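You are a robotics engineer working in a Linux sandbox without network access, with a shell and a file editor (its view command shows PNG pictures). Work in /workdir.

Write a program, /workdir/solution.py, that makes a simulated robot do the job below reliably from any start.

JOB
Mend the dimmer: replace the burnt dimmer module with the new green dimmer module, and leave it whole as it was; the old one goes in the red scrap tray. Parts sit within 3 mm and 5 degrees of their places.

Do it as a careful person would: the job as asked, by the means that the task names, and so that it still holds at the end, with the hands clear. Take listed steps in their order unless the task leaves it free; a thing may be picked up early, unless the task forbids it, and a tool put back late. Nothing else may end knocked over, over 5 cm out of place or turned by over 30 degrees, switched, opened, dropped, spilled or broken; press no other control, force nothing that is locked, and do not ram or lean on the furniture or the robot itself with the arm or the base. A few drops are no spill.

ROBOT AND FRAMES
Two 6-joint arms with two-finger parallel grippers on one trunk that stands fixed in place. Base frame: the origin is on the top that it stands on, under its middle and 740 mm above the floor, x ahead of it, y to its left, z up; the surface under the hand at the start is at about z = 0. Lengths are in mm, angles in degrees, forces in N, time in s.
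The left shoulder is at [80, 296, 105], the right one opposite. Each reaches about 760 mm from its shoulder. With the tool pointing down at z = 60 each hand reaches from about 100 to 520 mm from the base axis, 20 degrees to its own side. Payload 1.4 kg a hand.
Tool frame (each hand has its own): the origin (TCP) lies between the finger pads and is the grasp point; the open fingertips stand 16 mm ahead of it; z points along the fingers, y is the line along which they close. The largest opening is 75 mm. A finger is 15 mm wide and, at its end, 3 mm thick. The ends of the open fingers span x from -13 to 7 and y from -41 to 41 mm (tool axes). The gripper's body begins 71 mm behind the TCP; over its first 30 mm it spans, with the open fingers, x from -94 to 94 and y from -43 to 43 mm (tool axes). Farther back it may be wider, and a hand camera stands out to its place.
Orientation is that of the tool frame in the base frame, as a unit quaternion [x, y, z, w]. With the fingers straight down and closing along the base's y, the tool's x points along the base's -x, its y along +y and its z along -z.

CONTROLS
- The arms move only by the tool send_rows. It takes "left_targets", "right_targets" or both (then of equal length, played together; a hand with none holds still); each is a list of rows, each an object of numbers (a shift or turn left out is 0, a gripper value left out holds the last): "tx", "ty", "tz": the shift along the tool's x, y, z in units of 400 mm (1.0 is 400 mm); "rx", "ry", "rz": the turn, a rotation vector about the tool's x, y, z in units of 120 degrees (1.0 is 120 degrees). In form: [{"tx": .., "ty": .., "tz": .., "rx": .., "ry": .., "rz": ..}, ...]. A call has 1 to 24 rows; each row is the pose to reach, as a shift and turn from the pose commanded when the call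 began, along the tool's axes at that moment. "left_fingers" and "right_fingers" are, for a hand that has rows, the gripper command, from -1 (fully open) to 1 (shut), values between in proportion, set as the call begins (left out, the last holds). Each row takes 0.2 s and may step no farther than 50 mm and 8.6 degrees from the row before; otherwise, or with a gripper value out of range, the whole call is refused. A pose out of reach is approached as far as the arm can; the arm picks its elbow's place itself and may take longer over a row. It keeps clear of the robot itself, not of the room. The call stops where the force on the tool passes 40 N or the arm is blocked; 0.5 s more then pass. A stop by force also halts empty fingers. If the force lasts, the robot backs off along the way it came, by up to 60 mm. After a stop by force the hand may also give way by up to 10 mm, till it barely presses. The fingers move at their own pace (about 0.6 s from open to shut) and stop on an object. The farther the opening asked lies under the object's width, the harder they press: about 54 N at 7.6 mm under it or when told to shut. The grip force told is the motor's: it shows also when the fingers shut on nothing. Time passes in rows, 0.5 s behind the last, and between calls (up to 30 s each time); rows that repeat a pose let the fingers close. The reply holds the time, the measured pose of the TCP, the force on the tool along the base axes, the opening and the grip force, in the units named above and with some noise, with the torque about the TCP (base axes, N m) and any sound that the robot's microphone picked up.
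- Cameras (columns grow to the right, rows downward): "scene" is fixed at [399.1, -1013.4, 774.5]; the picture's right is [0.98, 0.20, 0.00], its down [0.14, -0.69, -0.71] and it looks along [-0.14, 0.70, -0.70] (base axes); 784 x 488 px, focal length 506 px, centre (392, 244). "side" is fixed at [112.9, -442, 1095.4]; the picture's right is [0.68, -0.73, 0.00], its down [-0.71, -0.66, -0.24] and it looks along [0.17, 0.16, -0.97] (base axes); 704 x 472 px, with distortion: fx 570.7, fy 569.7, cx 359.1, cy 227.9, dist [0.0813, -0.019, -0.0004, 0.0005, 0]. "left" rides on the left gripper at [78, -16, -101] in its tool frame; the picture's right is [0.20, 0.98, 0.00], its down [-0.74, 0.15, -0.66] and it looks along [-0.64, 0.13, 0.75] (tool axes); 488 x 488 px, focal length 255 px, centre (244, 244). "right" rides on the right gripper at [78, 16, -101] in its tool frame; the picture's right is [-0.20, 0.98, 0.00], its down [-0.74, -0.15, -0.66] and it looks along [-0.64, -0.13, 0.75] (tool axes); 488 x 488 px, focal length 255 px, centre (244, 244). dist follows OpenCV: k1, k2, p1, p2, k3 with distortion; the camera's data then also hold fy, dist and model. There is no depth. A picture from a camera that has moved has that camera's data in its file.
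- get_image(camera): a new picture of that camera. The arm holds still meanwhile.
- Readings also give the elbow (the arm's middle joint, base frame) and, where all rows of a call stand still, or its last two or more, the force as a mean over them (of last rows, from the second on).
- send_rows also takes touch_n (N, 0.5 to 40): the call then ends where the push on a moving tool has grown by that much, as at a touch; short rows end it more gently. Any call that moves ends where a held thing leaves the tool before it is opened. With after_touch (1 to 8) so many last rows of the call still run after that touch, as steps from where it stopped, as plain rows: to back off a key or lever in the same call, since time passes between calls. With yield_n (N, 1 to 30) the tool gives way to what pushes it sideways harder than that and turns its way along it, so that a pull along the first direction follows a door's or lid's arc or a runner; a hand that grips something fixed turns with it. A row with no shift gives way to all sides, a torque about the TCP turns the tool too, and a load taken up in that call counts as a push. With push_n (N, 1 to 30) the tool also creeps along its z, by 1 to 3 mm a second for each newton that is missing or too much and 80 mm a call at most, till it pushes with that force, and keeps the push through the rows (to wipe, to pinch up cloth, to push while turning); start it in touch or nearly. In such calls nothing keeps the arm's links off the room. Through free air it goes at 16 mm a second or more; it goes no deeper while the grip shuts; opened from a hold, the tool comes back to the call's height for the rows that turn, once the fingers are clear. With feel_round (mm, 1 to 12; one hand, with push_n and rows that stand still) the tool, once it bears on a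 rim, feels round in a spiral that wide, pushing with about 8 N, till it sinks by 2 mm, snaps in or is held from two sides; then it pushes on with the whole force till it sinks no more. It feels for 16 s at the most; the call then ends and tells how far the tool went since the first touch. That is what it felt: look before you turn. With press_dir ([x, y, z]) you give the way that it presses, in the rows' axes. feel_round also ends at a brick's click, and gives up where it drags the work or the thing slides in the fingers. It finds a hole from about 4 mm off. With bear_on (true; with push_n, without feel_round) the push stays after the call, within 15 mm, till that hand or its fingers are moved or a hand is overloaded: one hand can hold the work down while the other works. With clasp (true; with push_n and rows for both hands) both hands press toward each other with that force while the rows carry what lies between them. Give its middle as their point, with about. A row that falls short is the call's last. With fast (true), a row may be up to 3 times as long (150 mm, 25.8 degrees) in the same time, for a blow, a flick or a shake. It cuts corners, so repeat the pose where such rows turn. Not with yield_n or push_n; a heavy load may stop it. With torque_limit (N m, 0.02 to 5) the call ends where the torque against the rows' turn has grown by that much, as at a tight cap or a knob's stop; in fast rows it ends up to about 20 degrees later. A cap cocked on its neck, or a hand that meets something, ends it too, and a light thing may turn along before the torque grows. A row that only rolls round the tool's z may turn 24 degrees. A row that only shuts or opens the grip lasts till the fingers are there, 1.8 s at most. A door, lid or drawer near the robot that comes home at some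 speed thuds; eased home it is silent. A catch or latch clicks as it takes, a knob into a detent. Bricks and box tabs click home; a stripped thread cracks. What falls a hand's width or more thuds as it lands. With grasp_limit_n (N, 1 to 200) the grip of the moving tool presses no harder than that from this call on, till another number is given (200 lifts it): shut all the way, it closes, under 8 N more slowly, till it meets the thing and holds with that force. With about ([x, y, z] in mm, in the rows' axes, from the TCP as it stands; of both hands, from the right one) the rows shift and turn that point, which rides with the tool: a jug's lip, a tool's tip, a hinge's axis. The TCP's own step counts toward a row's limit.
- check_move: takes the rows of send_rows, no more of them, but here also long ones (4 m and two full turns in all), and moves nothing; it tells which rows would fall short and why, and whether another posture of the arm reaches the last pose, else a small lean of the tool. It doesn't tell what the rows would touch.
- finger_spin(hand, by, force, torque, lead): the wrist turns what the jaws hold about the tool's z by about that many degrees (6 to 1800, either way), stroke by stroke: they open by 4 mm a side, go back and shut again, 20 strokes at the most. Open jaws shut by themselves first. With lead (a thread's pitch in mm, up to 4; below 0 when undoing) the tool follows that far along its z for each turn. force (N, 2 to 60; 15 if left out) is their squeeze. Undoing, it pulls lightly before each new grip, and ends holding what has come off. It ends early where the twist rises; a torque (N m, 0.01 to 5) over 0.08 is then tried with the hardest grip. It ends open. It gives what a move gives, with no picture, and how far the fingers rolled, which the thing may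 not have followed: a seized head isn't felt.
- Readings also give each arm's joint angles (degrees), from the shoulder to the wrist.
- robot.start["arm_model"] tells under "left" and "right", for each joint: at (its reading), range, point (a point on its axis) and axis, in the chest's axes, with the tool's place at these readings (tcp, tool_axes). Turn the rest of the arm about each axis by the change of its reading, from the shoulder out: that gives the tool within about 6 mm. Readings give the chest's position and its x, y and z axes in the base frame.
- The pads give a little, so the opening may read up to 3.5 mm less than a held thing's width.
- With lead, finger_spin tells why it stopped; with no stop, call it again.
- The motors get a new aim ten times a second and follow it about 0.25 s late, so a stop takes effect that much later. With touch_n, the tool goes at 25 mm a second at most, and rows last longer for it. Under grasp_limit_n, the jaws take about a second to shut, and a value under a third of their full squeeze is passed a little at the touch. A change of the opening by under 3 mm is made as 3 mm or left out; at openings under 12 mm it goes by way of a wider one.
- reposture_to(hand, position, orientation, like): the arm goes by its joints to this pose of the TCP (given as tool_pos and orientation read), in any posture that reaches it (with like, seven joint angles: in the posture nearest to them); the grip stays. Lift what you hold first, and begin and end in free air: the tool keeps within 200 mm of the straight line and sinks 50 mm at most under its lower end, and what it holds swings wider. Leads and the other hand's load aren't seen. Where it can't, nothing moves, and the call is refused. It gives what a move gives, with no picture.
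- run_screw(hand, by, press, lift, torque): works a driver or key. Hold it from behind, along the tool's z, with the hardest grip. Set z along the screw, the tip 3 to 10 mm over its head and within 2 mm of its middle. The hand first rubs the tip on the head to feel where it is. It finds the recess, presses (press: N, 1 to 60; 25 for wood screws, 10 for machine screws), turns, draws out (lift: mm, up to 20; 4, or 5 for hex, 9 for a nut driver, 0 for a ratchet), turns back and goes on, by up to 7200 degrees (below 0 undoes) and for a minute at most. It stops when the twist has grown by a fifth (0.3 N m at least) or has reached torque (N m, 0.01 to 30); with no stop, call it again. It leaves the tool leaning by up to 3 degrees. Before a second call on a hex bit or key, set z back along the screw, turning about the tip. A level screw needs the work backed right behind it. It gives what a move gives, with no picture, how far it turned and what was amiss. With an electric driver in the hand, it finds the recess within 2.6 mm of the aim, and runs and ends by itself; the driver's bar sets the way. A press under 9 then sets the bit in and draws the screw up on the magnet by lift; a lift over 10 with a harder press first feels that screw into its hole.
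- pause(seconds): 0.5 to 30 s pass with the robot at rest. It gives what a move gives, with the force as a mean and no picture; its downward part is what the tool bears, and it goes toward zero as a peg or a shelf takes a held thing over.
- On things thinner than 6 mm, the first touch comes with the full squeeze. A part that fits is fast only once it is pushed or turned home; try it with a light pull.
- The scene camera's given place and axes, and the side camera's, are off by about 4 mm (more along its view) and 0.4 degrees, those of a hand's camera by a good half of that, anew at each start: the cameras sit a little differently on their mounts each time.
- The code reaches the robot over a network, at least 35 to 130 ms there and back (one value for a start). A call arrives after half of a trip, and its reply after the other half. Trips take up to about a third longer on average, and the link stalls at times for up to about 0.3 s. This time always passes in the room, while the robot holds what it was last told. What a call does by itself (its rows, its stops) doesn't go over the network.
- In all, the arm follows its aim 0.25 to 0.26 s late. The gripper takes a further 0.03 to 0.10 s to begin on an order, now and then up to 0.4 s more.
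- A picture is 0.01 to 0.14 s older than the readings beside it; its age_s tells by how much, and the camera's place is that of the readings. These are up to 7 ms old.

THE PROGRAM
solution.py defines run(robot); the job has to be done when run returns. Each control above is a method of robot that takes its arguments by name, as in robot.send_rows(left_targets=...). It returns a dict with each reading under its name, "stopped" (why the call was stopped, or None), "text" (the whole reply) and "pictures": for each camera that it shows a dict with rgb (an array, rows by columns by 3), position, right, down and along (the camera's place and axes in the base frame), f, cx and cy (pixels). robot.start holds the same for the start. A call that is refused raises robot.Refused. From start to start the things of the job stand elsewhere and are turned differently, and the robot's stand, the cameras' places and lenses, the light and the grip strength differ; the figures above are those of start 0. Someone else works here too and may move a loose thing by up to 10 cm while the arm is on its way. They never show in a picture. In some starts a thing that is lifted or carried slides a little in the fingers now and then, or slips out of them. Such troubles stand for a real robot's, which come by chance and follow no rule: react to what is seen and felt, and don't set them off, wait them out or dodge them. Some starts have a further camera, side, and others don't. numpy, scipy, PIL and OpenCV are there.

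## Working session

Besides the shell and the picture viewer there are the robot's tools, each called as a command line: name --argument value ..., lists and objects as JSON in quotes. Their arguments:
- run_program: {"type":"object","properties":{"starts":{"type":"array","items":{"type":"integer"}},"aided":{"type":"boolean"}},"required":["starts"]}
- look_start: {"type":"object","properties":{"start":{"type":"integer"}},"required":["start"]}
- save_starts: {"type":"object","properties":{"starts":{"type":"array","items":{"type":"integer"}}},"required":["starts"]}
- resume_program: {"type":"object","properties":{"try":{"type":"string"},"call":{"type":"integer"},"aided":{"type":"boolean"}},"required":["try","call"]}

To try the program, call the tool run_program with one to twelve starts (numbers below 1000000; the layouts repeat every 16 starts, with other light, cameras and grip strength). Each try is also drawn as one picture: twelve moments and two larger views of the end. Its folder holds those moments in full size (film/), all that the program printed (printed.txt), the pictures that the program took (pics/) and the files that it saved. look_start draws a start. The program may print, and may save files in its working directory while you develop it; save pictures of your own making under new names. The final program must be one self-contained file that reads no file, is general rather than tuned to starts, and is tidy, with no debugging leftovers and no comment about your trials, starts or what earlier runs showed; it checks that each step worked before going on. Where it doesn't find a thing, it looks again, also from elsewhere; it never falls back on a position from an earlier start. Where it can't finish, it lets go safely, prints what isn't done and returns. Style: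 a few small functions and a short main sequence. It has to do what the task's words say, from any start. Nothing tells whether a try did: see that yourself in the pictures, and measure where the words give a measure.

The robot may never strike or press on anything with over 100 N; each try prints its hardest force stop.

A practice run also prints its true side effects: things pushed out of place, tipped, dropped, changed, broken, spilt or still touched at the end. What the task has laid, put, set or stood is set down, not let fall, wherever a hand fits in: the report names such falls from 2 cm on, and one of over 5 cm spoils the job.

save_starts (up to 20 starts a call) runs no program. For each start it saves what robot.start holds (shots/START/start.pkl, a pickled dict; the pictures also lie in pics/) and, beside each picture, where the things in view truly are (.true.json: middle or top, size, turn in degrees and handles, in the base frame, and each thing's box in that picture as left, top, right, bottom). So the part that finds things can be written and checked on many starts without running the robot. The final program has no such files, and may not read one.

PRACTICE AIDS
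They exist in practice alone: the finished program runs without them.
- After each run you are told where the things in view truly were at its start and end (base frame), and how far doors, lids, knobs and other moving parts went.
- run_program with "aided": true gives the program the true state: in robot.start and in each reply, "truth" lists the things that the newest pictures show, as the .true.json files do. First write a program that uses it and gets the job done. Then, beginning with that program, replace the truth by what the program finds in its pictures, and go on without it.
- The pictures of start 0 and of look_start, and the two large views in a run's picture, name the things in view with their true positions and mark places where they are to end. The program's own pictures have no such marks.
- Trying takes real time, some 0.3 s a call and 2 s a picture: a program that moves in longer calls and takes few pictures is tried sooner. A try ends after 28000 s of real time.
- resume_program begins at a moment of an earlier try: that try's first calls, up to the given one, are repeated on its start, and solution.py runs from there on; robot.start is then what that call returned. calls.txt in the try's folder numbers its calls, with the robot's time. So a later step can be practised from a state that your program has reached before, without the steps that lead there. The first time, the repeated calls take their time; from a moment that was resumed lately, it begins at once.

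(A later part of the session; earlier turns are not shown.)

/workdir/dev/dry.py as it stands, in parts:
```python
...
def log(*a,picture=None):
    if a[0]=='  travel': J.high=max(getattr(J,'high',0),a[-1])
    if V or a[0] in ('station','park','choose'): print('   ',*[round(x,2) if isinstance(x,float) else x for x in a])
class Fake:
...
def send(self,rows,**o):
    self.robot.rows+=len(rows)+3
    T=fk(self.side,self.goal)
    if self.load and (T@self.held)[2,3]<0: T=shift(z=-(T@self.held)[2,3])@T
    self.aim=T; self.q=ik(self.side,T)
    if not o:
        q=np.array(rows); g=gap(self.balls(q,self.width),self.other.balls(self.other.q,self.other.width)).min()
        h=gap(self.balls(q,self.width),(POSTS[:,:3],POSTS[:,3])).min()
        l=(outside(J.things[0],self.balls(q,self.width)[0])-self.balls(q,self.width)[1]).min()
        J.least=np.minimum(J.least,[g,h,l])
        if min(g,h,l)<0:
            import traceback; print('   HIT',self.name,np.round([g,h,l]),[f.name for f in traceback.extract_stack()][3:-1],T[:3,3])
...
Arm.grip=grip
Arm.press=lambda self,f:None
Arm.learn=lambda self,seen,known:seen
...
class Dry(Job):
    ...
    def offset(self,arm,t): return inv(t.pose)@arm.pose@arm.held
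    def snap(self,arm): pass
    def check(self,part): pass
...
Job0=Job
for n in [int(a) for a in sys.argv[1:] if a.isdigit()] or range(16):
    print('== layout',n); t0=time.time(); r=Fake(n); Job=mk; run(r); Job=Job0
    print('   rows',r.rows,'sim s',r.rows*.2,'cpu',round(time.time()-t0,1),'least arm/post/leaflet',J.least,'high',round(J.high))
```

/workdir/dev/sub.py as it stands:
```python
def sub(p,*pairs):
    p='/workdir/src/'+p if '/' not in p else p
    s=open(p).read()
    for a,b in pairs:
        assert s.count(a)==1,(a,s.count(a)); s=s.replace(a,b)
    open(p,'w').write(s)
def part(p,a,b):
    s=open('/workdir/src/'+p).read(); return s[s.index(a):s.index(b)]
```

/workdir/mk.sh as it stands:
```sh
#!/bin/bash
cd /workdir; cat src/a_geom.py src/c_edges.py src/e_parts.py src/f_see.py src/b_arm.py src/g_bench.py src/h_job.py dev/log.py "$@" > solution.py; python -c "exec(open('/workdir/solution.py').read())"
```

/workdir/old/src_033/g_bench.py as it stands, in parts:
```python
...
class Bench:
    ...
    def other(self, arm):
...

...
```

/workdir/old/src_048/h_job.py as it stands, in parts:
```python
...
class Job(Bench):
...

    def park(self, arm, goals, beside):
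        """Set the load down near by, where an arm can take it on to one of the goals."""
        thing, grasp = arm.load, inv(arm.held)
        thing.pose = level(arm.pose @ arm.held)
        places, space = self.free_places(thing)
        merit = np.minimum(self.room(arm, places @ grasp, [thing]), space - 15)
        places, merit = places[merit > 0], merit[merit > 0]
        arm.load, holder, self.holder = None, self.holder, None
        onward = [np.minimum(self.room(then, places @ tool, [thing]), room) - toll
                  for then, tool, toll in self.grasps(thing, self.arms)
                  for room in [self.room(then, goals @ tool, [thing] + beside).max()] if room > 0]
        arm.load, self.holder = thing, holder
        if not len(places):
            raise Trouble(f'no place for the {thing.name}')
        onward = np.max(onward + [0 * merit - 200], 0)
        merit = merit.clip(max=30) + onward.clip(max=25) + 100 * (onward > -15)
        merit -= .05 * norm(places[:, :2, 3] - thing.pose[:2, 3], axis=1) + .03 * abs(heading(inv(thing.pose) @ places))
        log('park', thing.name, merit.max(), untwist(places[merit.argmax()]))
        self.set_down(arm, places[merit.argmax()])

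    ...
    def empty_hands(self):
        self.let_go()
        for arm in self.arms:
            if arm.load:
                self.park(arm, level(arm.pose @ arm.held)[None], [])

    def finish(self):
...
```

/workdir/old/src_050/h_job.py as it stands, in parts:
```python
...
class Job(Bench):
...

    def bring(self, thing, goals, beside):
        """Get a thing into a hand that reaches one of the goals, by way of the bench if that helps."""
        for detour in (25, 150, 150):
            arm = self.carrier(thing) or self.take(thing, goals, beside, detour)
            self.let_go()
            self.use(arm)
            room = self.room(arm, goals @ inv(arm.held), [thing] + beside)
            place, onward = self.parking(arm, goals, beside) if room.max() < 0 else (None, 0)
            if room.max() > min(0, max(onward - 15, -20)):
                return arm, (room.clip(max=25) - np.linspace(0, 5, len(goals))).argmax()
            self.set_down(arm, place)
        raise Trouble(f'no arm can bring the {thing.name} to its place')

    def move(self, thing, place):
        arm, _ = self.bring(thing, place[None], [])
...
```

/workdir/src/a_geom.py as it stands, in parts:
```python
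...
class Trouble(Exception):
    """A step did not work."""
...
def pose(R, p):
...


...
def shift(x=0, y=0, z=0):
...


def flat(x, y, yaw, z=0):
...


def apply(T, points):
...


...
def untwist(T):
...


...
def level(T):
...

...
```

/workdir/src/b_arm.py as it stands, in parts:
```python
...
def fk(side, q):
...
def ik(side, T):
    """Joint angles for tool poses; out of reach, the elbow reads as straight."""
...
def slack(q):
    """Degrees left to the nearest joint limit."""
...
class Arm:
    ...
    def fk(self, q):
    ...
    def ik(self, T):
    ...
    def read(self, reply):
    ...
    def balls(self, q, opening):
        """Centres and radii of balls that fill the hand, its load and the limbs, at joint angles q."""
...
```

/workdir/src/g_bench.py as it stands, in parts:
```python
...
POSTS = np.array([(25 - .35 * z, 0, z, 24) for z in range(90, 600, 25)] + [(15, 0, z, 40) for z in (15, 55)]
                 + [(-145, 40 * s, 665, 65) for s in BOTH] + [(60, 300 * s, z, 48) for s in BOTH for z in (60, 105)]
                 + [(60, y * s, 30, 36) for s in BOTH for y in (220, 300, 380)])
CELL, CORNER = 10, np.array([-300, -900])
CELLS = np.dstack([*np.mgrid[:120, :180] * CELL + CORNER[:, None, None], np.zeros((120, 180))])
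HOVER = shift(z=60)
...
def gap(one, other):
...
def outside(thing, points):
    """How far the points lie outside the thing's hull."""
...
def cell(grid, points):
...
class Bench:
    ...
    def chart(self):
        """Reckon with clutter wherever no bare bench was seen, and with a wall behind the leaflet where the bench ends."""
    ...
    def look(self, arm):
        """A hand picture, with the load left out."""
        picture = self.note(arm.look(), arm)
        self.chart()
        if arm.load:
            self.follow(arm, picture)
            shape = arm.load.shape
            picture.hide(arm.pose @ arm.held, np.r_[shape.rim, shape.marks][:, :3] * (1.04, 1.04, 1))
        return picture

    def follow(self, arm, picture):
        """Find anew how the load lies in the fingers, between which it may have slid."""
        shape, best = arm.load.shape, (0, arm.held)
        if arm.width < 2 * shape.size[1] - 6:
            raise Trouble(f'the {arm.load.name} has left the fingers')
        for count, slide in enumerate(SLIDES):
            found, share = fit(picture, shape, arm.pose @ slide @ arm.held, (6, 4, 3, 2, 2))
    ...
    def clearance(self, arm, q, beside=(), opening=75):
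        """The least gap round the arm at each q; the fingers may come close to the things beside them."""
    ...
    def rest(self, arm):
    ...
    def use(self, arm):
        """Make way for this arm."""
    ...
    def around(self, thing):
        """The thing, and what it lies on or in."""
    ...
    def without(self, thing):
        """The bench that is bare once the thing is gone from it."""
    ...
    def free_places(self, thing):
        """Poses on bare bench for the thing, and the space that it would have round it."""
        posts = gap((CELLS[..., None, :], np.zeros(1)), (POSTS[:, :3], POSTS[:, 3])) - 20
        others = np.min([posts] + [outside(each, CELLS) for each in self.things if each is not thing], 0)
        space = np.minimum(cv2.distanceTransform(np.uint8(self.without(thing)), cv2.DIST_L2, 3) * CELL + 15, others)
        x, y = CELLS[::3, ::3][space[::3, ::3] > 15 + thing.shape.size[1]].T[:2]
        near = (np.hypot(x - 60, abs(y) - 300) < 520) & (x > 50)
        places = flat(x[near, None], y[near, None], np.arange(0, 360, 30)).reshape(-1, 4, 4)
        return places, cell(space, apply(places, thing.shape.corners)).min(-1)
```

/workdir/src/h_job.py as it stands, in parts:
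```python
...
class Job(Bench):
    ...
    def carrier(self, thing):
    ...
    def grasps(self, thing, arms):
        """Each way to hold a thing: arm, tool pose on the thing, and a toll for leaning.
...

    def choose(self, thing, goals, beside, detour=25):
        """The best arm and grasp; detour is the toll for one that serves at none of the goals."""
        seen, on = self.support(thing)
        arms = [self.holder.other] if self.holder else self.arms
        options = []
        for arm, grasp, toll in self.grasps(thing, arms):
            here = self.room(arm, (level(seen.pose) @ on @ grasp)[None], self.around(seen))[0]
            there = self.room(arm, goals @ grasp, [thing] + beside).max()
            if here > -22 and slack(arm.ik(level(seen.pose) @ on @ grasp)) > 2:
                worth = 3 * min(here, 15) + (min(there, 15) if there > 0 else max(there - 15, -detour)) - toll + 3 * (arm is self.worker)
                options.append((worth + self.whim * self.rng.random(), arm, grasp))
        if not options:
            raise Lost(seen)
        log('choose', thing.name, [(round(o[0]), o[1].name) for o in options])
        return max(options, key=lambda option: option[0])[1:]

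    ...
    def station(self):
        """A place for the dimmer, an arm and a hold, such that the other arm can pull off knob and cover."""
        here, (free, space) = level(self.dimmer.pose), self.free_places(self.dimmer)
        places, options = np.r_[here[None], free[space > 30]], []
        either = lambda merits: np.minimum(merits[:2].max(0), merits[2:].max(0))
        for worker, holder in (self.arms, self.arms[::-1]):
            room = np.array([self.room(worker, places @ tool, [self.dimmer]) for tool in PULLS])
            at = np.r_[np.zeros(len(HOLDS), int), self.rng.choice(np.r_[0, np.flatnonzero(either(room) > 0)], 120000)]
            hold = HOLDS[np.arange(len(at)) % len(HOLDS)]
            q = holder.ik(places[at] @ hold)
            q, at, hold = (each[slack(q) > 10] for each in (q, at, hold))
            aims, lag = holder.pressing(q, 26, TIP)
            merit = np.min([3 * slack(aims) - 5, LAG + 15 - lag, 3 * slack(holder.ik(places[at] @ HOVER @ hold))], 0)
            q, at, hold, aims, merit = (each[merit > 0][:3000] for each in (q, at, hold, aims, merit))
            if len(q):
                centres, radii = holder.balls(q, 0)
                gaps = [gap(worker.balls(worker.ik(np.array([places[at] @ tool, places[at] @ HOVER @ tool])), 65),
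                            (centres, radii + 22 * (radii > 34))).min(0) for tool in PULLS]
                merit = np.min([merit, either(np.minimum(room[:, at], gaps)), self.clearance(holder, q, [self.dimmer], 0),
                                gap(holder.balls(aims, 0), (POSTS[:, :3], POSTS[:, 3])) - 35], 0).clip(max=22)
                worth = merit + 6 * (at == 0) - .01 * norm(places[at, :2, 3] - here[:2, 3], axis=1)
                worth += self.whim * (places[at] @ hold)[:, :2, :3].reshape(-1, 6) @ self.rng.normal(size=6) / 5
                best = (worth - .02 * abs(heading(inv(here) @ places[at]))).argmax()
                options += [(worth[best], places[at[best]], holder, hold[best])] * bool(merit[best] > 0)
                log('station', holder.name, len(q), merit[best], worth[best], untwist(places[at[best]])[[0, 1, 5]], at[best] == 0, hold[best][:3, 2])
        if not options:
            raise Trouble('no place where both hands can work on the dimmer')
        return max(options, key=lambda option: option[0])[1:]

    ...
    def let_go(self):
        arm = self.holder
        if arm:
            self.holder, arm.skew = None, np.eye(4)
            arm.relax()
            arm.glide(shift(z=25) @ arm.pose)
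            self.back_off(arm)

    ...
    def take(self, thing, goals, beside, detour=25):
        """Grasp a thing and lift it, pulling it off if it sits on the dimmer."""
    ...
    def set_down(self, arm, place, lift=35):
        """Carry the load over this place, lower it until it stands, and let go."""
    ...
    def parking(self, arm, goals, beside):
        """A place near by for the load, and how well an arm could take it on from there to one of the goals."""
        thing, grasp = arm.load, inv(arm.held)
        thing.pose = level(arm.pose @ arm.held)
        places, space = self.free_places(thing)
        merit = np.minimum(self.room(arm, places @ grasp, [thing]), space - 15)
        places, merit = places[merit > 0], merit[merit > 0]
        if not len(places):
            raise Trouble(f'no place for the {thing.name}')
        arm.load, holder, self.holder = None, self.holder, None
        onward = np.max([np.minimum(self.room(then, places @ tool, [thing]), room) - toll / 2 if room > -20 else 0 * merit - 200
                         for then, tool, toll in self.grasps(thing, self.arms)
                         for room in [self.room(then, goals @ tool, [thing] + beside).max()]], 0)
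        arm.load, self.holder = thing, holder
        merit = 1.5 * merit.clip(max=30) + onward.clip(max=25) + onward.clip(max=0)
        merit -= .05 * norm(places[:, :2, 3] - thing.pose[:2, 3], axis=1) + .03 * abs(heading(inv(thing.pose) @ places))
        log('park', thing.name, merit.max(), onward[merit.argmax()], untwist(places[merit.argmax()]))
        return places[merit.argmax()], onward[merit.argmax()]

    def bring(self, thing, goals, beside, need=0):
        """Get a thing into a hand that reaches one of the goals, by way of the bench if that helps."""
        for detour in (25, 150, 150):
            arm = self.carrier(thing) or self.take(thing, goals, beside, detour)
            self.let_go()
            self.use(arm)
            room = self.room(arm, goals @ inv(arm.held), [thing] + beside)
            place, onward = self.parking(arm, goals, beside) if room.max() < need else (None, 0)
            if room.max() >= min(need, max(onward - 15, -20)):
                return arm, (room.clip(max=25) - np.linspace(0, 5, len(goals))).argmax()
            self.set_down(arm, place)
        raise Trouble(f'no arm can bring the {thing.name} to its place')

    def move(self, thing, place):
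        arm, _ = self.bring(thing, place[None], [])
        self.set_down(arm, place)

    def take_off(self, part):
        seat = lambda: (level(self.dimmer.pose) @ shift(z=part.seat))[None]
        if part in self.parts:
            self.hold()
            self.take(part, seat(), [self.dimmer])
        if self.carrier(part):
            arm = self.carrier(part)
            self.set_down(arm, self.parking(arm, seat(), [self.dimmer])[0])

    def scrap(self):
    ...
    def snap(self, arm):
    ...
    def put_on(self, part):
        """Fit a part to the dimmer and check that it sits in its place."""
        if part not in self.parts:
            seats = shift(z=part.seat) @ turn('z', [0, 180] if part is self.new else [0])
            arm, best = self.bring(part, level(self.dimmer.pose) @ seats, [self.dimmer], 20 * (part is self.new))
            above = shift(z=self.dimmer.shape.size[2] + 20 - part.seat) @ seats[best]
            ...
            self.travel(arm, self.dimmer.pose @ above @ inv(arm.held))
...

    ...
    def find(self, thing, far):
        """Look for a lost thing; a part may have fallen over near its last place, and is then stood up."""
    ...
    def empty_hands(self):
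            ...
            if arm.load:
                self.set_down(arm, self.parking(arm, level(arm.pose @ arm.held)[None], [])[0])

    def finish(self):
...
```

```bash
cd /workdir; cat > /tmp/ed.py <<'EOF'
exec(open('/workdir/dev/sub.py').read())
sub('h_job.py', ("    def choose(self", '''    def serves(self, arm, thing, tools, beside):
        """The room at each of these goals; the new module needs more, as it is tipped into its pocket."""
        return self.room(arm, tools, [thing] + beside) - 15 * (thing is self.new)

    def choose(self'''),
("there = self.room(arm, goals @ grasp, [thing] + beside).max()", "there = self.serves(arm, thing, goals @ grasp, beside).max()"),
("[self.room(then, goals @ tool, [thing] + beside).max()]", "[self.serves(then, thing, goals @ tool, beside).max()]"),
(part('h_job.py', "    def bring(", "    def move("), '''    def bring(self, thing, goals, beside):
        """Get a thing into a hand that reaches one of the goals, by way of the bench if that helps."""
        for detour, gain in ((25, 15), (150, 15), (150, 60)):
            arm = self.carrier(thing) or self.take(thing, goals, beside, detour)
            self.let_go()
            self.use(arm)
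            room = self.serves(arm, thing, goals @ inv(arm.held), beside)
            place, onward = self.parking(arm, goals, beside) if room.max() < 0 else (None, 0)
            if room.max() > max(onward - gain, -20):
                return arm, (room.clip(max=25) - np.linspace(0, 5, len(goals))).argmax()
            self.set_down(arm, place)
        raise Trouble(f'no arm can bring the {thing.name} to its place')

'''), (", [self.dimmer], 20 * (part is self.new))", ", [self.dimmer])"))
sub('g_bench.py', ("cell(space, apply(places, thing.shape.corners)).min(-1)", "cell(space, apply(places, np.r_[thing.shape.corners, thing.shape.rim[::9, :3]])).min(-1)"))
sub('/workdir/dev/dry.py', ('''        self.chart()
    def look''', '''        self.chart()
        if SEED is not None:
            rng=np.random.default_rng(SEED)
            for w in wanted: self.bare=self.without(w)
            self.things=[leaf]; space=cv2.distanceTransform(np.uint8(self.bare),cv2.DIST_L2,3)*CELL
            for w,far in zip(wanted,(600,480,480)):
                for _ in range(100000):
                    w.pose=flat(rng.uniform(100,700),rng.uniform(-600,600),rng.uniform(-180,180)); pts=apply(w.pose,np.r_[w.shape.corners,w.shape.rim[::5,:3]])
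                    d=np.hypot(w.pose[0,3]-80,abs(w.pose[1,3])-296)
                    if 170<d<far and np.hypot(*w.pose[:2,3])>110 and cell(space,pts).min()>10 and min(outside(o,pts).min()-(60 if o is leaf else 0) for o in self.things)>45 and gap((pts[None],np.zeros(len(pts))),(POSTS[:,:3],POSTS[:,3]))[0]>30: break
                self.things.append(w); self.bare&=outside(w,CELLS)>15
            print('   place',[(w.name,untwist(w.pose)[[0,1,5]].round().tolist()) for w in wanted]); self.chart()
    def look'''), ('''for n in [int(a) for a in sys.argv[1:] if a.isdigit()] or range(16):
    print('== layout',n);''', '''for n in [int(a) for a in sys.argv[1:] if a.isdigit()] or range(16):
    SEED=n if n>15 else None; n%=16
    print('== layout',n,SEED);'''), ("    if V or a[0] in ('station','park','choose')", "    if a[0]=='TROUBLE' and not isinstance(a[1],Trouble): import traceback; traceback.print_exc()\n    if V or a[0] in ('station','park') and '-q' not in sys.argv"),
("    def snap(self,arm): pass", "    def find(self,thing,far): pass\n    def snap(self,arm): pass"))
EOF
python /tmp/ed.py; (python dev/dry.py -q 0 1 2 3 4 5 6 7 8 9 10 11 12 13 14 15 > /tmp/d0.txt 2>&1 &  python dev/dry.py -q $(seq 16 31) > /tmp/d1.txt 2>&1; wait); cat /tmp/d0.txt /tmp/d1.txt | cut -c1-200
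```

```text
== layout 0 None
   rows 2139 sim s 427.8 cpu 7.7 least arm/post/leaflet [ 9.56 41.62 36.63] high 17
== layout 1 None
   rows 1749 sim s 349.8 cpu 6.5 least arm/post/leaflet [ 9.17 36.99 16.52] high 23
== layout 2 None
   HIT right [455.  65. -30.] ['survey', 'rest', 'back_off', 'run'] [ 402.4  -246.48  124.7 ]
   HIT right [464.  65.  -4.] ['survey', 'rest', 'back_off', 'run'] [ 398.13 -270.68  141.91]
   rows 2115 sim s 423.0 cpu 7.4 least arm/post/leaflet [ 15.2    9.94 -29.88] high 17
== layout 3 None
   rows 1806 sim s 361.20000000000005 cpu 6.5 least arm/post/leaflet [ 8.97 41.62  2.86] high 36
== layout 4 None
   rows 1750 sim s 350.0 cpu 5.8 least arm/post/leaflet [13.06 44.06 11.82] high 88
== layout 5 None
   rows 2148 sim s 429.6 cpu 8.8 least arm/post/leaflet [11.04 46.51 44.24] high 21
== layout 6 None
   rows 1758 sim s 351.6 cpu 8.1 least arm/post/leaflet [10.1  22.61 39.83] high 49
== layout 7 None
   rows 1534 sim s 306.8 cpu 7.2 least arm/post/leaflet [ 9.6  38.76  1.68] high 164
== layout 8 None
   rows 1720 sim s 344.0 cpu 6.4 least arm/post/leaflet [ 9.45 29.58  1.74] high 17
== layout 9 None
   rows 1593 sim s 318.6 cpu 5.8 least arm/post/leaflet [ 9.78 49.37  2.06] high 26
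== layout 10 None
   rows 1797 sim s 359.40000000000003 cpu 5.7 least arm/post/leaflet [11.21 35.33 27.25] high 25
== layout 11 None
   HIT left [456.  56. -14.] ['survey', 'rest', 'back_off', 'run'] [282.72 320.68 128.2 ]
   rows 1982 sim s 396.40000000000003 cpu 8.9 least arm/post/leaflet [  7.66  20.04 -14.49] high 191
== layout 12 None
   rows 1402 sim s 280.40000000000003 cpu 7.3 least arm/post/leaflet [ 7.53 49.37 33.08] high 13
== layout 13 None
   rows 2036 sim s 407.20000000000005 cpu 8.3 least arm/post/leaflet [17.73 28.35 90.15] high 42
== layout 14 None
   rows 1716 sim s 343.20000000000005 cpu 7.4 least arm/post/leaflet [12.19 49.03 69.25] high 39
== layout 15 None
   rows 2072 sim s 414.40000000000003 cpu 6.9 least arm/post/leaflet [10.7  46.56 38.68] high 73
== layout 0 16
   place [('scrap tray', [337.0, -266.0, 164.0]), ('dimmer', [183.0, -138.0, 97.0]), ('new module', [502.0, -427.0, -108.0])]
   rows 1851 sim s 370.20000000000005 cpu 6.1 least arm/post/leaflet [11.69 41.62 36.63] high 17
== layout 1 17
   place [('scrap tray', [150.0, 597.0, 120.0]), ('dimmer', [242.0, 190.0, 58.0]), ('new module', [409.0, -265.0, 47.0])]
   rows 1921 sim s 384.20000000000005 cpu 7.6 least arm/post/leaflet [16.63 39.29 16.52] high 59
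== layout 2 18
   HIT right [455.  65. -30.] ['survey', 'rest', 'back_off', 'run'] [ 402.4  -246.48  124.7 ]
   HIT right [464.  65.  -4.] ['survey', 'rest', 'back_off', 'run'] [ 398.13 -270.68  141.91]
   place [('scrap tray', [340.0, 261.0, -79.0]), ('dimmer', [333.0, 456.0, -37.0]), ('new module', [307.0, -311.0, 159.0])]
   rows 1936 sim s 387.20000000000005 cpu 8.6 least arm/post/leaflet [ 15.2   43.62 -29.88] high 88
== layout 3 19
   place [('scrap tray', [358.0, -445.0, 119.0]), ('dimmer', [424.0, -581.0, 29.0]), ('new module', [225.0, -135.0, 134.0])]
   rows 2034 sim s 406.8 cpu 8.4 least arm/post/leaflet [ 9.96 38.15  2.86] high 155
== layout 4 20
   place [('scrap tray', [369.0, 168.0, -83.0]), ('dimmer', [187.0, -146.0, -87.0]), ('new module', [374.0, 364.0, 8.0])]
   HIT right [-7. 50. 70.] ['take_off', 'set_down', 'travel', 'run'] [116.    96.93  56.  ]
   HIT right [ -7.  42. 132.] ['take_off', 'set_down', 'glide', 'run'] [116.    96.93  31.  ]
   HIT right [ -2.  31. 133.] ['take_off', 'set_down', 'run'] [116.    96.93  21.  ]
   rows 2277 sim s 455.40000000000003 cpu 11.4 least arm/post/leaflet [-6.51 27.36 11.82] high 248
== layout 5 21
   place [('scrap tray', [256.0, -33.0, 94.0]), ('dimmer', [222.0, -396.0, 51.0]), ('new module', [266.0, -583.0, -111.0])]
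   rows 1910 sim s 382.0 cpu 8.3 least arm/post/leaflet [14.21 49.37 36.89] high 73
== layout 6 22
   place [('scrap tray', [320.0, -361.0, -148.0]), ('dimmer', [415.0, 357.0, 23.0]), ('new module', [352.0, -495.0, -113.0])]
   rows 1784 sim s 356.8 cpu 6.9 least arm/post/leaflet [13.57 45.37 47.75] high 65
== layout 7 23
   place [('scrap tray', [252.0, 150.0, 95.0]), ('dimmer', [166.0, -54.0, -61.0]), ('new module', [225.0, 560.0, -83.0])]
   rows 1512 sim s 302.40000000000003 cpu 6.3 least arm/post/leaflet [12.04 41.27  1.68] high 38
== layout 8 24
   place [('scrap tray', [461.0, -551.0, -60.0]), ('dimmer', [327.0, -389.0, 51.0]), ('new module', [149.0, -41.0, -16.0])]
   rows 1758 sim s 351.6 cpu 6.0 least arm/post/leaflet [10.81 32.57  1.74] high 75
== layout 9 25
   place [('scrap tray', [431.0, -452.0, -150.0]), ('dimmer', [399.0, 325.0, -3.0]), ('new module', [150.0, -55.0, -177.0])]
   rows 2231 sim s 446.20000000000005 cpu 9.1 least arm/post/leaflet [13.24 45.18  2.06] high 136
== layout 10 26
   place [('scrap tray', [528.0, 376.0, 17.0]), ('dimmer', [205.0, 8.0, -57.0]), ('new module', [266.0, 328.0, 72.0])]
   rows 1380 sim s 276.0 cpu 6.5 least arm/post/leaflet [ 9.82 38.45 40.02] high 39
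== layout 11 27
   HIT left [456.  56. -14.] ['survey', 'rest', 'back_off', 'run'] [282.72 320.68 128.2 ]
   place [('scrap tray', [361.0, -181.0, 144.0]), ('dimmer', [154.0, -43.0, -74.0]), ('new module', [436.0, -593.0, 178.0])]
   rows 2066 sim s 413.20000000000005 cpu 8.3 least arm/post/leaflet [  7.93  29.1  -14.49] high 194
== layout 12 28
   place [('scrap tray', [119.0, -540.0, -61.0]), ('dimmer', [306.0, -387.0, 7.0]), ('new module', [503.0, -441.0, 168.0])]
   rows 1756 sim s 351.20000000000005 cpu 9.6 least arm/post/leaflet [12.12 31.99 33.08] high 177
== layout 13 29
   place [('scrap tray', [243.0, 346.0, 42.0]), ('dimmer', [293.0, -8.0, -82.0]), ('new module', [128.0, 74.0, 168.0])]
   rows 1876 sim s 375.20000000000005 cpu 7.1 least arm/post/leaflet [10.37 19.1  90.19] high 38
== layout 14 30
   place [('scrap tray', [241.0, -85.0, -147.0]), ('dimmer', [455.0, -300.0, 52.0]), ('new module', [197.0, 545.0, -86.0])]
   rows 1816 sim s 363.20000000000005 cpu 7.3 least arm/post/leaflet [17.48 35.24 54.77] high 39
== layout 15 31
   place [('scrap tray', [463.0, -320.0, -39.0]), ('dimmer', [351.0, -550.0, 163.0]), ('new module', [233.0, -165.0, -91.0])]
   rows 1924 sim s 384.8 cpu 7.5 least arm/post/leaflet [13.37 40.73 41.19] high 45
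```

```bash
cd /workdir; python dev/dry.py -v 20 2>&1 | sed -n 1,48p | cut -c1-170;  (python dev/dry.py -q $(seq 32 79) > /tmp/d0.txt 2>&1 &  python dev/dry.py -q -noside $(seq 80 127) > /tmp/d1.txt 2>&1; wait); cat /tmp/d0.txt /tmp/d1.txt | grep -v "'survey'" | awk '/== layout/{h=$0} /place \[/{p=$0} /HIT|trouble|not done|Error/{if(h){print h; print p; h=""}; print}' | cut -c1-170 | uniq -c | head -80
```

```text
== layout 4 20
    STEP find the things
      travel left spread 20 least 29.63 ends 29.63 high 0.0
      travel right spread 20 least 12.88 ends 13.02 high 0.0
   place [('scrap tray', [369.0, 168.0, -83.0]), ('dimmer', [187.0, -146.0, -87.0]), ('new module', [374.0, 364.0, 8.0])]
    STEP take the knob off
    choose dimmer [(53, 'left'), (48, 'left'), (35, 'left'), (60, 'right'), (28, 'right'), (-64, 'right'), (-23, 'right')]
      travel right spread 12 least 13.02 ends 13.02 high 0.0
    station right 3000 20.03 17.32 [240. 120. -60.] False [-0.6   0.22 -0.77]
    station left 3000 19.08 18.22 [ 180.  -60. -120.] False [ 0.6   0.22 -0.77]
    choose dimmer [(53, 'left'), (48, 'left'), (35, 'left'), (60, 'right'), (34, 'right'), (-56, 'right'), (-48, 'right')]
      travel right spread 20 least 20.0 ends 20.0 high 0.0
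        miss [-0. -0.  0. -0.  0.  0.]
    take dimmer right 58.0 [ 0.  0. -0.  0. -0. -0.]
      travel right spread 20 least 34.28 ends 34.28 high 0.0
      lower [ 0. -0.  4.] [ 0.4 -0.6 -0.1]
      lower [-0. -0. -0.] [ 0.4 -0.6 -0.1]
      lower [ 0. -0. -0.] [ 0.4 -0.6 -0.1]
      lower [ 0. -0. -0.] [ 0.4 -0.6 -0.1]
      lower [ 0. -0. -0.] [ 0.4 -0.6 -0.1]
      lower [-0. -0.  0.] [ 0.4 -0.6 -0.1]
      lower [-0. -0.  0.] [ 0.4 -0.6 -0.1]
      lower [-0. -0.  0.] [ 0.4 -0.6 -0.1]
      travel right spread 20 least 25.39 ends 25.39 high 0.0
      travel left spread 20 least 14.15 ends 14.15 high 0.0
      travel left spread 20 least 13.36 ends 13.36 high 0.0
        miss [ 0.  0. -0. -0.  0. -0.]
    hold [ 0.11  1.28  1.53  0.    0.   -0.  ] [ 0.1 -0.1  0.6]
    choose knob [(63, 'right'), (63, 'right'), (43, 'right'), (42, 'right'), (-74, 'right'), (-19, 'right'), (-92, 'right')]
      travel right spread 0 least 23.24 ends 29.63 high 0.0
        miss [-0. -0. -0.  0.  0.  0.]
    take knob right 31.0 [ 0. -0. -0.  0.  0. -0.]
    park knob 1.86 -3.19 [ 240. -330.    0.    0.    0.  -60.]
      travel right spread 0 least 10.39 ends 11.98 high 104.94
      lower [ 0. -0.  4.] [ 0.4 -0.6 -0.1]
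      lower [-0. -0. -0.] [ 0.4 -0.6 -0.1]
      lower [-0. -0. -0.] [ 0.4 -0.6 -0.1]
      lower [ 0. -0.  0.] [ 0.4 -0.6 -0.1]
      lower [ 0. -0. -0.] [ 0.4 -0.6 -0.1]
      lower [-0. -0. -0.] [ 0.4 -0.6 -0.1]
      lower [ 0. -0. -0.] [ 0.4 -0.6 -0.1]
      lower [-0. -0. -0.] [ 0.4 -0.6 -0.1]
    STEP take the cover off
    station right 3000 20.03 18.13 [240. 120. -60.] False [-0.6   0.22 -0.77]
    station left 3000 19.68 25.68 [ 180.  -60. -120.] True [ 0.64  0.   -0.77]
      travel right spread 12 least 20.29 ends 20.29 high 0.0
      travel left spread 20 least 23.55 ends 23.55 high 0.0
      travel left spread 20 least 31.71 ends 31.71 high 0.0
      1 == layout 4 36
      1    place [('scrap tray', [342.0, 220.0, 4.0]), ('dimmer', [548.0, 282.0, -91.0]), ('new module', [356.0, 87.0, -62.0])]
     12 trouble: the dimmer is not to be seen
      1 not done: take the knob off, take the cover off, put the burnt module in the tray, fit the new module, fit the cover, fit the knob, put the dimmer back
      1 == layout 4 52
      1    place [('scrap tray', [251.0, 127.0, -79.0]), ('dimmer', [484.0, 201.0, 132.0]), ('new module', [129.0, 86.0, 89.0])]
      1    HIT right [-5. 72. 16.] ['take_off', 'set_down', 'run'] [420.  68.  21.]
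      1    HIT right [-8. 72. 13.] ['take_off', 'set_down', 'run'] [420.  68.  21.]
      1    HIT right [-11.  72.  11.] ['take_off', 'set_down', 'run'] [420.  68.  21.]
      1    HIT right [-14.  72.   8.] ['take_off', 'set_down', 'run'] [420.  68.  21.]
      1    HIT right [-11.  72.  11.] ['take_off', 'set_down', 'release', 'glide', 'run'] [428.3   76.13  44.17]
      1    HIT left [-13.  59.  59.] ['scrap', 'let_go', 'glide', 'run'] [212.04 -27.48  43.26]
      1    HIT left [-5. 57. 67.] ['scrap', 'let_go', 'back_off', 'run'] [197.04  -1.5   43.26]
      1 == layout 13 77
      1    place [('scrap tray', [575.0, 310.0, 37.0]), ('dimmer', [150.0, -42.0, -122.0]), ('new module', [433.0, 213.0, 2.0])]
      1 trouble: no place for the cover
      2 trouble: no clear way for the right arm
      1    HIT right [-34.  55. 373.] ['empty_hands', 'set_down', 'travel', 'run'] [334.    36.93  56.  ]
      1    HIT right [-44.  66. 410.] ['empty_hands', 'set_down', 'glide', 'run'] [334.    36.93  31.  ]
      1    HIT right [-44.  66. 410.] ['empty_hands', 'set_down', 'run'] [334.    36.93  25.  ]
      1    HIT right [-44.  66. 408.] ['empty_hands', 'set_down', 'run'] [334.    36.93  21.  ]
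      1    HIT right [-42.  66. 405.] ['empty_hands', 'set_down', 'run'] [334.    36.93  21.  ]
      1    HIT right [-39.  67. 404.] ['empty_hands', 'set_down', 'run'] [334.    36.93  21.  ]
      1    HIT right [-35.  67. 404.] ['empty_hands', 'set_down', 'run'] [334.    36.93  21.  ]
      1    HIT right [-30.  67. 404.] ['empty_hands', 'set_down', 'run'] [334.    36.93  21.  ]
      1    HIT right [-26.  67. 404.] ['empty_hands', 'set_down', 'run'] [334.    36.93  21.  ]
      1    HIT right [-21.  67. 404.] ['empty_hands', 'set_down', 'run'] [334.    36.93  21.  ]
      1    HIT right [-46.  66. 396.] ['empty_hands', 'set_down', 'release', 'glide', 'run'] [338.66  42.6   41.74]
      1    HIT right [-35.  65. 414.] ['scrap', 'bring', 'take', 'take', 'use', 'rest', 'back_off', 'run'] [343.87  13.05  41.74]
      1    HIT right [-13.  65. 433.] ['scrap', 'bring', 'take', 'take', 'use', 'rest', 'back_off', 'run'] [366.97   4.65  58.95]
      1 == layout 1 81
      1    place [('scrap tray', [425.0, -289.0, 158.0]), ('dimmer', [134.0, -37.0, 96.0]), ('new module', [276.0, 505.0, 32.0])]
      1 trouble: no place for the cover
     11 trouble: no clear way for the right arm
      1 not done: take the cover off, put the burnt module in the tray, fit the new module, fit the cover, fit the knob, put the dimmer back
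     12 trouble: no clear way for the right arm
      1 not done: take the hands away
      1 == layout 4 84
      1    place [('scrap tray', [379.0, 276.0, -27.0]), ('dimmer', [335.0, 102.0, 2.0]), ('new module', [177.0, -89.0, 30.0])]
      1    HIT right [ -9.  67. 104.] ['take_off', 'hold', 'let_go', 'glide', 'run'] [269.26  88.28  44.57]
      1    HIT right [-3. 65. 82.] ['take_off', 'hold', 'let_go', 'back_off', 'run'] [264.05  58.73  44.57]
      1 == layout 4 100
      1    place [('scrap tray', [375.0, 134.0, 169.0]), ('dimmer', [210.0, 135.0, 75.0]), ('new module', [154.0, -103.0, 48.0])]
      1    HIT right [28. 38. -5.] ['take_off', 'set_down', 'travel', 'run'] [ 276.93 -296.     56.  ]
      1    HIT right [179.  46.  -0.] ['put_on', 'locate', 'views', 'travel', 'run'] [266.29  27.5   84.  ]
      1 == layout 4 116
      1    place [('scrap tray', [252.0, 134.0, 85.0]), ('dimmer', [506.0, 146.0, -6.0]), ('new module', [476.0, 318.0, -104.0])]
      1    HIT right [50. 48. -4.] ['take_off', 'set_down', 'travel', 'run'] [ 240. -330.   54.]
      1    HIT left [-39.  48.  52.] ['put_on', 'bring', 'take', 'take', 'locate', 'views', 'travel', 'run'] [ 240. -330.   79.]
      1    HIT left [-25.  25.  52.] ['put_on', 'bring', 'take', 'take', 'descend', 'line_up', 'settle', 'run'] [ 240. -330.   43.]
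      1    HIT left [-7. 47. 64.] ['put_on', 'bring', 'take', 'take', 'glide', 'run'] [ 240. -330.   54.]
      1    HIT right [-8. 50. 32.] ['put_on', 'bring', 'use', 'rest', 'back_off', 'run'] [ 302.99 -296.49  280.56]
```

```bash
cd /workdir; cat > /tmp/ed.py <<'EOF'
exec(open('/workdir/dev/sub.py').read())
sub('h_job.py', ('''        if arm:
            self.holder, arm.skew = None, np.eye(4)
''', '''        if arm:
            if gap(arm.balls(arm.ik(shift(z=25) @ arm.pose), 0), arm.other.balls(arm.other.q, 75)) < 10:
                with suppress(Trouble):
                    self.rest(arm.other)
            self.holder, arm.skew = None, np.eye(4)
'''), ('''        if self.carrier(part):
            arm = self.carrier(part)
            self.set_down(arm, self.parking(arm, seat(), [self.dimmer])[0])
''', '''        if self.carrier(part):
            self.park(self.carrier(part), seat(), [self.dimmer])
'''), ("                self.set_down(arm, self.parking(arm, level(arm.pose @ arm.held)[None], [])[0])\n", "                self.park(arm, level(arm.pose @ arm.held)[None], [])\n"),
("    def bring(self", '''    def park(self, arm, goals, beside):
        """Set the load down for later; the holding hand gives way if it blocks all good places."""
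        self.use(arm)
        place, onward = self.parking(arm, goals, beside)
        if self.holder and onward < 0:
            self.let_go()
            return self.park(arm, goals, beside)
        self.set_down(arm, place)

    def bring(self'''))
sub('/workdir/dev/dry.py', ("    self.aim=T; self.q=ik(self.side,T)\n", "    self.aim=T; self.q=ik(self.side,T); self.force=np.array([0,0,20. if J.holder is self or abs(T-fk(self.side,self.goal)).max()>1 else 0])\n"),
("Arm.press=lambda self,f:None", "Arm.press=lambda self,f:setattr(self,'force',np.array([0,0,f*1.]))"))
EOF
python /tmp/ed.py; python - <<'EOF'
import sys; sys.argv=['x','-q','36']
src=open('/workdir/dev/dry.py').read().replace("for n in [int(a)","""_v=Bench.views
def views(self,arm,thing,tool,offsets):
    T=level(thing.pose)@tool
    for x,y,z in offsets:
        q=arm.ik(level(T)@shift(-x,y,z)@inv(level(T))@T); print(arm.name,(x,y,z),q,slack(q),self.clearance(arm,q))
    sys.exit()
Bench.views=views
for n in [int(a)""")
exec(src)
EOF
(python dev/dry.py -q 20 52 77 > /tmp/d0.txt 2>&1 &  python dev/dry.py -q -noside 81 84 100 116 > /tmp/d1.txt 2>&1; wait); cat /tmp/d0.txt /tmp/d1.txt | grep -v "'survey'" | cut -c1-170 | uniq -c
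```

```text
== layout 4 36
   place [('scrap tray', [342.0, 220.0, 4.0]), ('dimmer', [548.0, 282.0, -91.0]), ('new module', [356.0, 87.0, -62.0])]
trouble: the dimmer is not to be seen
trouble: the dimmer is not to be seen
trouble: the dimmer is not to be seen
trouble: the dimmer is not to be seen
trouble: the dimmer is not to be seen
trouble: the dimmer is not to be seen
trouble: the dimmer is not to be seen
trouble: the dimmer is not to be seen
trouble: the dimmer is not to be seen
trouble: the dimmer is not to be seen
trouble: the dimmer is not to be seen
trouble: the dimmer is not to be seen
not done: take the knob off, take the cover off, put the burnt module in the tray, fit the new module, fit the cover, fit the knob, put the dimmer back
   rows 68 sim s 13.600000000000001 cpu 0.3 least arm/post/leaflet [443.39  49.37  11.82] high 0
      1 == layout 4 20
      1    place [('scrap tray', [369.0, 168.0, -83.0]), ('dimmer', [187.0, -146.0, -87.0]), ('new module', [374.0, 364.0, 8.0])]
      1    rows 1786 sim s 357.20000000000005 cpu 10.5 least arm/post/leaflet [10.67 34.66 11.82] high 93
      1 == layout 4 52
      1    place [('scrap tray', [251.0, 127.0, -79.0]), ('dimmer', [484.0, 201.0, 132.0]), ('new module', [129.0, 86.0, 89.0])]
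      1    rows 1687 sim s 337.40000000000003 cpu 7.7 least arm/post/leaflet [ 3.55 28.87 11.82] high 289
      1 == layout 13 77
      1    place [('scrap tray', [575.0, 310.0, 37.0]), ('dimmer', [150.0, -42.0, -122.0]), ('new module', [433.0, 213.0, 2.0])]
      1 trouble: no place for the cover
      1    rows 1238 sim s 247.60000000000002 cpu 5.4 least arm/post/leaflet [11.17 37.23 90.19] high 31
      1 == layout 1 81
      1    place [('scrap tray', [425.0, -289.0, 158.0]), ('dimmer', [134.0, -37.0, 96.0]), ('new module', [276.0, 505.0, 32.0])]
      1 trouble: no place for the cover
      1    rows 1489 sim s 297.8 cpu 5.1 least arm/post/leaflet [10.38 33.41 16.52] high 47
      1 == layout 4 84
      1    place [('scrap tray', [379.0, 276.0, -27.0]), ('dimmer', [335.0, 102.0, 2.0]), ('new module', [177.0, -89.0, 30.0])]
      1    rows 1590 sim s 318.0 cpu 5.3 least arm/post/leaflet [ 7.12 49.37 11.82] high 17
      1 == layout 4 100
      1    place [('scrap tray', [375.0, 134.0, 169.0]), ('dimmer', [210.0, 135.0, 75.0]), ('new module', [154.0, -103.0, 48.0])]
      1    rows 1575 sim s 315.0 cpu 4.3 least arm/post/leaflet [ 9.04 38.41  1.07] high 282
      1 == layout 4 116
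      1    place [('scrap tray', [252.0, 134.0, 85.0]), ('dimmer', [506.0, 146.0, -6.0]), ('new module', [476.0, 318.0, -104.0])]
      1    HIT right [25. 24. -2.] ['take_off', 'park', 'set_down', 'travel', 'run'] [ 276.93 -296.     56.  ]
      1    HIT right [222.  46.  -4.] ['put_on', 'locate', 'views', 'travel', 'run'] [255.    17.94  84.  ]
      1    rows 2035 sim s 407.0 cpu 11.7 least arm/post/leaflet [ 8.87 23.88 -4.12] high 146
```

```bash
cd /workdir; python - <<'EOF'
import sys; sys.argv=['x','-q','36']
src=open('/workdir/dev/dry.py').read().replace("for n in [int(a)","""def choose(self,thing,*a):
    for arm,grasp,toll in self.grasps(thing,self.arms[:1]):
        T=level(thing.pose)@grasp
        print(toll,arm.ik(T),slack(arm.ik(T)),arm.ik(HOVER@T),self.clearance(arm,arm.ik(T),[thing]))
    sys.exit()
Job.choose=choose
for n in [int(a)""")
exec(src)
EOF
```

```text
== layout 4 36
   place [('scrap tray', [342.0, 220.0, 4.0]), ('dimmer', [548.0, 282.0, -91.0]), ('new module', [356.0, 87.0, -62.0])]
0.0 [-7.24 56.56 42.93 80.52 -0.   83.27] 7.484245697364898 [ -7.24  64.57  13.76 101.67  -0.    83.27] 52.26344087574432
0.0 [  3.05  55.5   44.9   79.6    0.   -86.45] 8.402989295562264 [  3.05  64.46  13.76 101.78   0.   -86.45] 52.078994143610714
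6.6000000000000005 [ -0.29  55.29  44.15  80.64 -20.    90.23] 7.362287622172744 [ -0.29  63.92  13.76 102.4  -20.    90.23] 52.04155923153098
6.6000000000000005 [ -3.93  56.33  42.21  82.7   19.96 -93.64] 5.295896666939811 [ -3.93  64.04  13.76 103.45  19.96 -93.64] 52.22483503968829
11.55 [  4.84  58.    41.34  84.39 -34.83  96.51] 3.6143158263031268 [  4.84  65.24  13.76 104.74 -34.83  96.51] 52.507415134080844
11.55 [  -9.01   61.15   35.39   89.37   34.56 -100.34] -1.367334957933025 [  -9.01   65.54   13.76  106.61   34.56 -100.34] 53.00401499273883
24.75 [  9.42  65.35  32.26  93.99 -48.99 105.23] -5.990026552913491 [  9.42  68.12  13.76 109.73 -48.99 105.23] 22.78775340477904
24.75 [ -13.51   74.79   13.76  106.46   48.28 -109.76] -18.45901562498851 [ -13.51   68.6    13.76  112.64   48.28 -109.76] 22.163810370425978
```

```bash
cd /workdir; cat > /tmp/ed.py <<'EOF'
exec(open('/workdir/dev/sub.py').read())
sub('h_job.py', (part('h_job.py', "            here = self.room(arm, (level(seen.pose)", "                options.append("), '''            tool = level(seen.pose) @ on @ grasp
            if slack(arm.ik(tool)) > 2 and self.clearance(arm, arm.ik(tool), self.around(seen)) > -22:
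                here = self.room(arm, tool[None], self.around(seen))[0]
                there = self.serves(arm, thing, goals @ grasp, beside).max()
                worth = 3 * min(here, 15) + (min(there, 15) if there > 0 else max(there - 15, -detour)) - toll + 3 * (arm is self.worker)
'''))
EOF
python /tmp/ed.py; python dev/dry.py 36 | cut -c1-150 | uniq -c; (python dev/dry.py -q $(seq 0 15) $(seq 128 175) > /tmp/d0.txt 2>&1 &  python dev/dry.py -q -noside $(seq 0 15) $(seq 176 223) > /tmp/d1.txt 2>&1; wait); cat /tmp/d0.txt /tmp/d1.txt | grep -v "'survey'" | awk '/== layout/{h=$0} /place \[/{p=$0} /HIT|trouble|not done|Error/{if(h){print h; print p; h=""}; print}' | cut -c1-170 | uniq -c | head -60
```

```text
      1 == layout 4 36
      1    place [('scrap tray', [342.0, 220.0, 4.0]), ('dimmer', [548.0, 282.0, -91.0]), ('new module', [356.0, 87.0, -62.0])]
      1     station right 3000 15.94 11.64 [180.  60. -90.] False [-0.64  0.   -0.77]
      1     station left 3000 17.52 12.49 [ 180.  -60. -120.] False [ 0.64  0.   -0.77]
      1     park knob 1.86 -3.19 [ 240. -330.    0.    0.    0.  -60.]
      1     park knob 45.8 23.2 [180.  90.   0.   0.   0. -60.]
      1     station right 3000 -7.0 -1.0 [ 180.  -60. -120.] True [-0.49 -0.41 -0.77]
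      1     station left 3000 20.5 26.5 [ 180.  -60. -120.] True [ 0.6   0.22 -0.77]
      1     park cover 33.72 10.17 [ 240. -330.    0.    0.    0.   90.]
      1     park dimmer 18.96 -13.02 [ 180.  -60.    0.   -0.   -0. -120.]
      1    rows 1722 sim s 344.40000000000003 cpu 10.9 least arm/post/leaflet [10.5  38.47 11.82] high 232
      1 == layout 1 161
      1    place [('scrap tray', [423.0, 546.0, 58.0]), ('dimmer', [183.0, 131.0, -21.0]), ('new module', [407.0, -286.0, 148.0])]
      1 trouble: no clear way for the right arm
      1 == layout 10 170
      1    place [('scrap tray', [504.0, 434.0, 142.0]), ('dimmer', [125.0, -86.0, -135.0]), ('new module', [253.0, 211.0, 80.0])]
      1    HIT left [ -3.  33. 318.] ['put_on', 'insert', 'settle', 'run'] [126.7  -87.41  48.47]
      1 == layout 1 177
      1    place [('scrap tray', [377.0, 525.0, 61.0]), ('dimmer', [175.0, -29.0, -140.0]), ('new module', [510.0, -334.0, 81.0])]
     12 trouble: the new module is not to be seen
      1 not done: fit the new module, fit the cover, fit the knob, put the dimmer back
      1 == layout 4 180
      1    place [('scrap tray', [326.0, 139.0, 28.0]), ('dimmer', [481.0, 300.0, 159.0]), ('new module', [195.0, -159.0, -102.0])]
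      1    HIT right [ 2. 48. -0.] ['take_off', 'park', 'set_down', 'travel', 'run'] [ 270. -308.   56.]
      1 == layout 9 185
      1    place [('scrap tray', [147.0, 103.0, 60.0]), ('dimmer', [373.0, 382.0, -77.0]), ('new module', [465.0, -577.0, -135.0])]
     12 trouble: the new module is not to be seen
      1 not done: fit the new module, fit the cover, fit the knob, put the dimmer back
      1 == layout 11 187
      1    place [('scrap tray', [272.0, -125.0, 32.0]), ('dimmer', [520.0, -337.0, -120.0]), ('new module', [329.0, -354.0, 95.0])]
     12 trouble: no place where both hands can work on the dimmer
      1 not done: take the knob off, take the cover off, put the burnt module in the tray, fit the new module, fit the cover, fit the knob, put the dimmer back
      1 == layout 13 189
      1    place [('scrap tray', [185.0, 157.0, 140.0]), ('dimmer', [465.0, 212.0, 112.0]), ('new module', [294.0, 405.0, -17.0])]
      1    HIT left [ -1.  63. 209.] ['take_off', 'take', 'take', 'descend', 'glide', 'run'] [390. 172.  29.]
      1 == layout 4 196
      1    place [('scrap tray', [329.0, 194.0, 58.0]), ('dimmer', [471.0, 316.0, -1.0]), ('new module', [486.0, 144.0, -111.0])]
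      1    HIT right [-2. 49. -5.] ['take_off', 'park', 'set_down', 'travel', 'run'] [ 276.93 -296.     56.  ]
      1 == layout 11 203
      1    place [('scrap tray', [265.0, -111.0, -94.0]), ('dimmer', [426.0, -362.0, -123.0]), ('new module', [394.0, -183.0, -96.0])]
     12 trouble: no place where both hands can work on the dimmer
      1 not done: take the knob off, take the cover off, put the burnt module in the tray, fit the new module, fit the cover, fit the knob, put the dimmer back
      1 == layout 4 212
      1    place [('scrap tray', [287.0, 96.0, -170.0]), ('dimmer', [451.0, 345.0, -171.0]), ('new module', [292.0, 238.0, -30.0])]
      1 trouble: no clear way for the right arm
      1    HIT right [-0. 55. 61.] ['take_off', 'take', 'take', 'descend', 'glide', 'run'] [184.   -53.07  29.  ]
      1    HIT right [22. 45. -5.] ['take_off', 'park', 'set_down', 'travel', 'run'] [ 270. -308.   56.]
      1 == layout 11 219
      1    place [('scrap tray', [398.0, -255.0, 102.0]), ('dimmer', [253.0, -93.0, -101.0]), ('new module', [155.0, -10.0, -77.0])]
      1 trouble: no place for the cover
```

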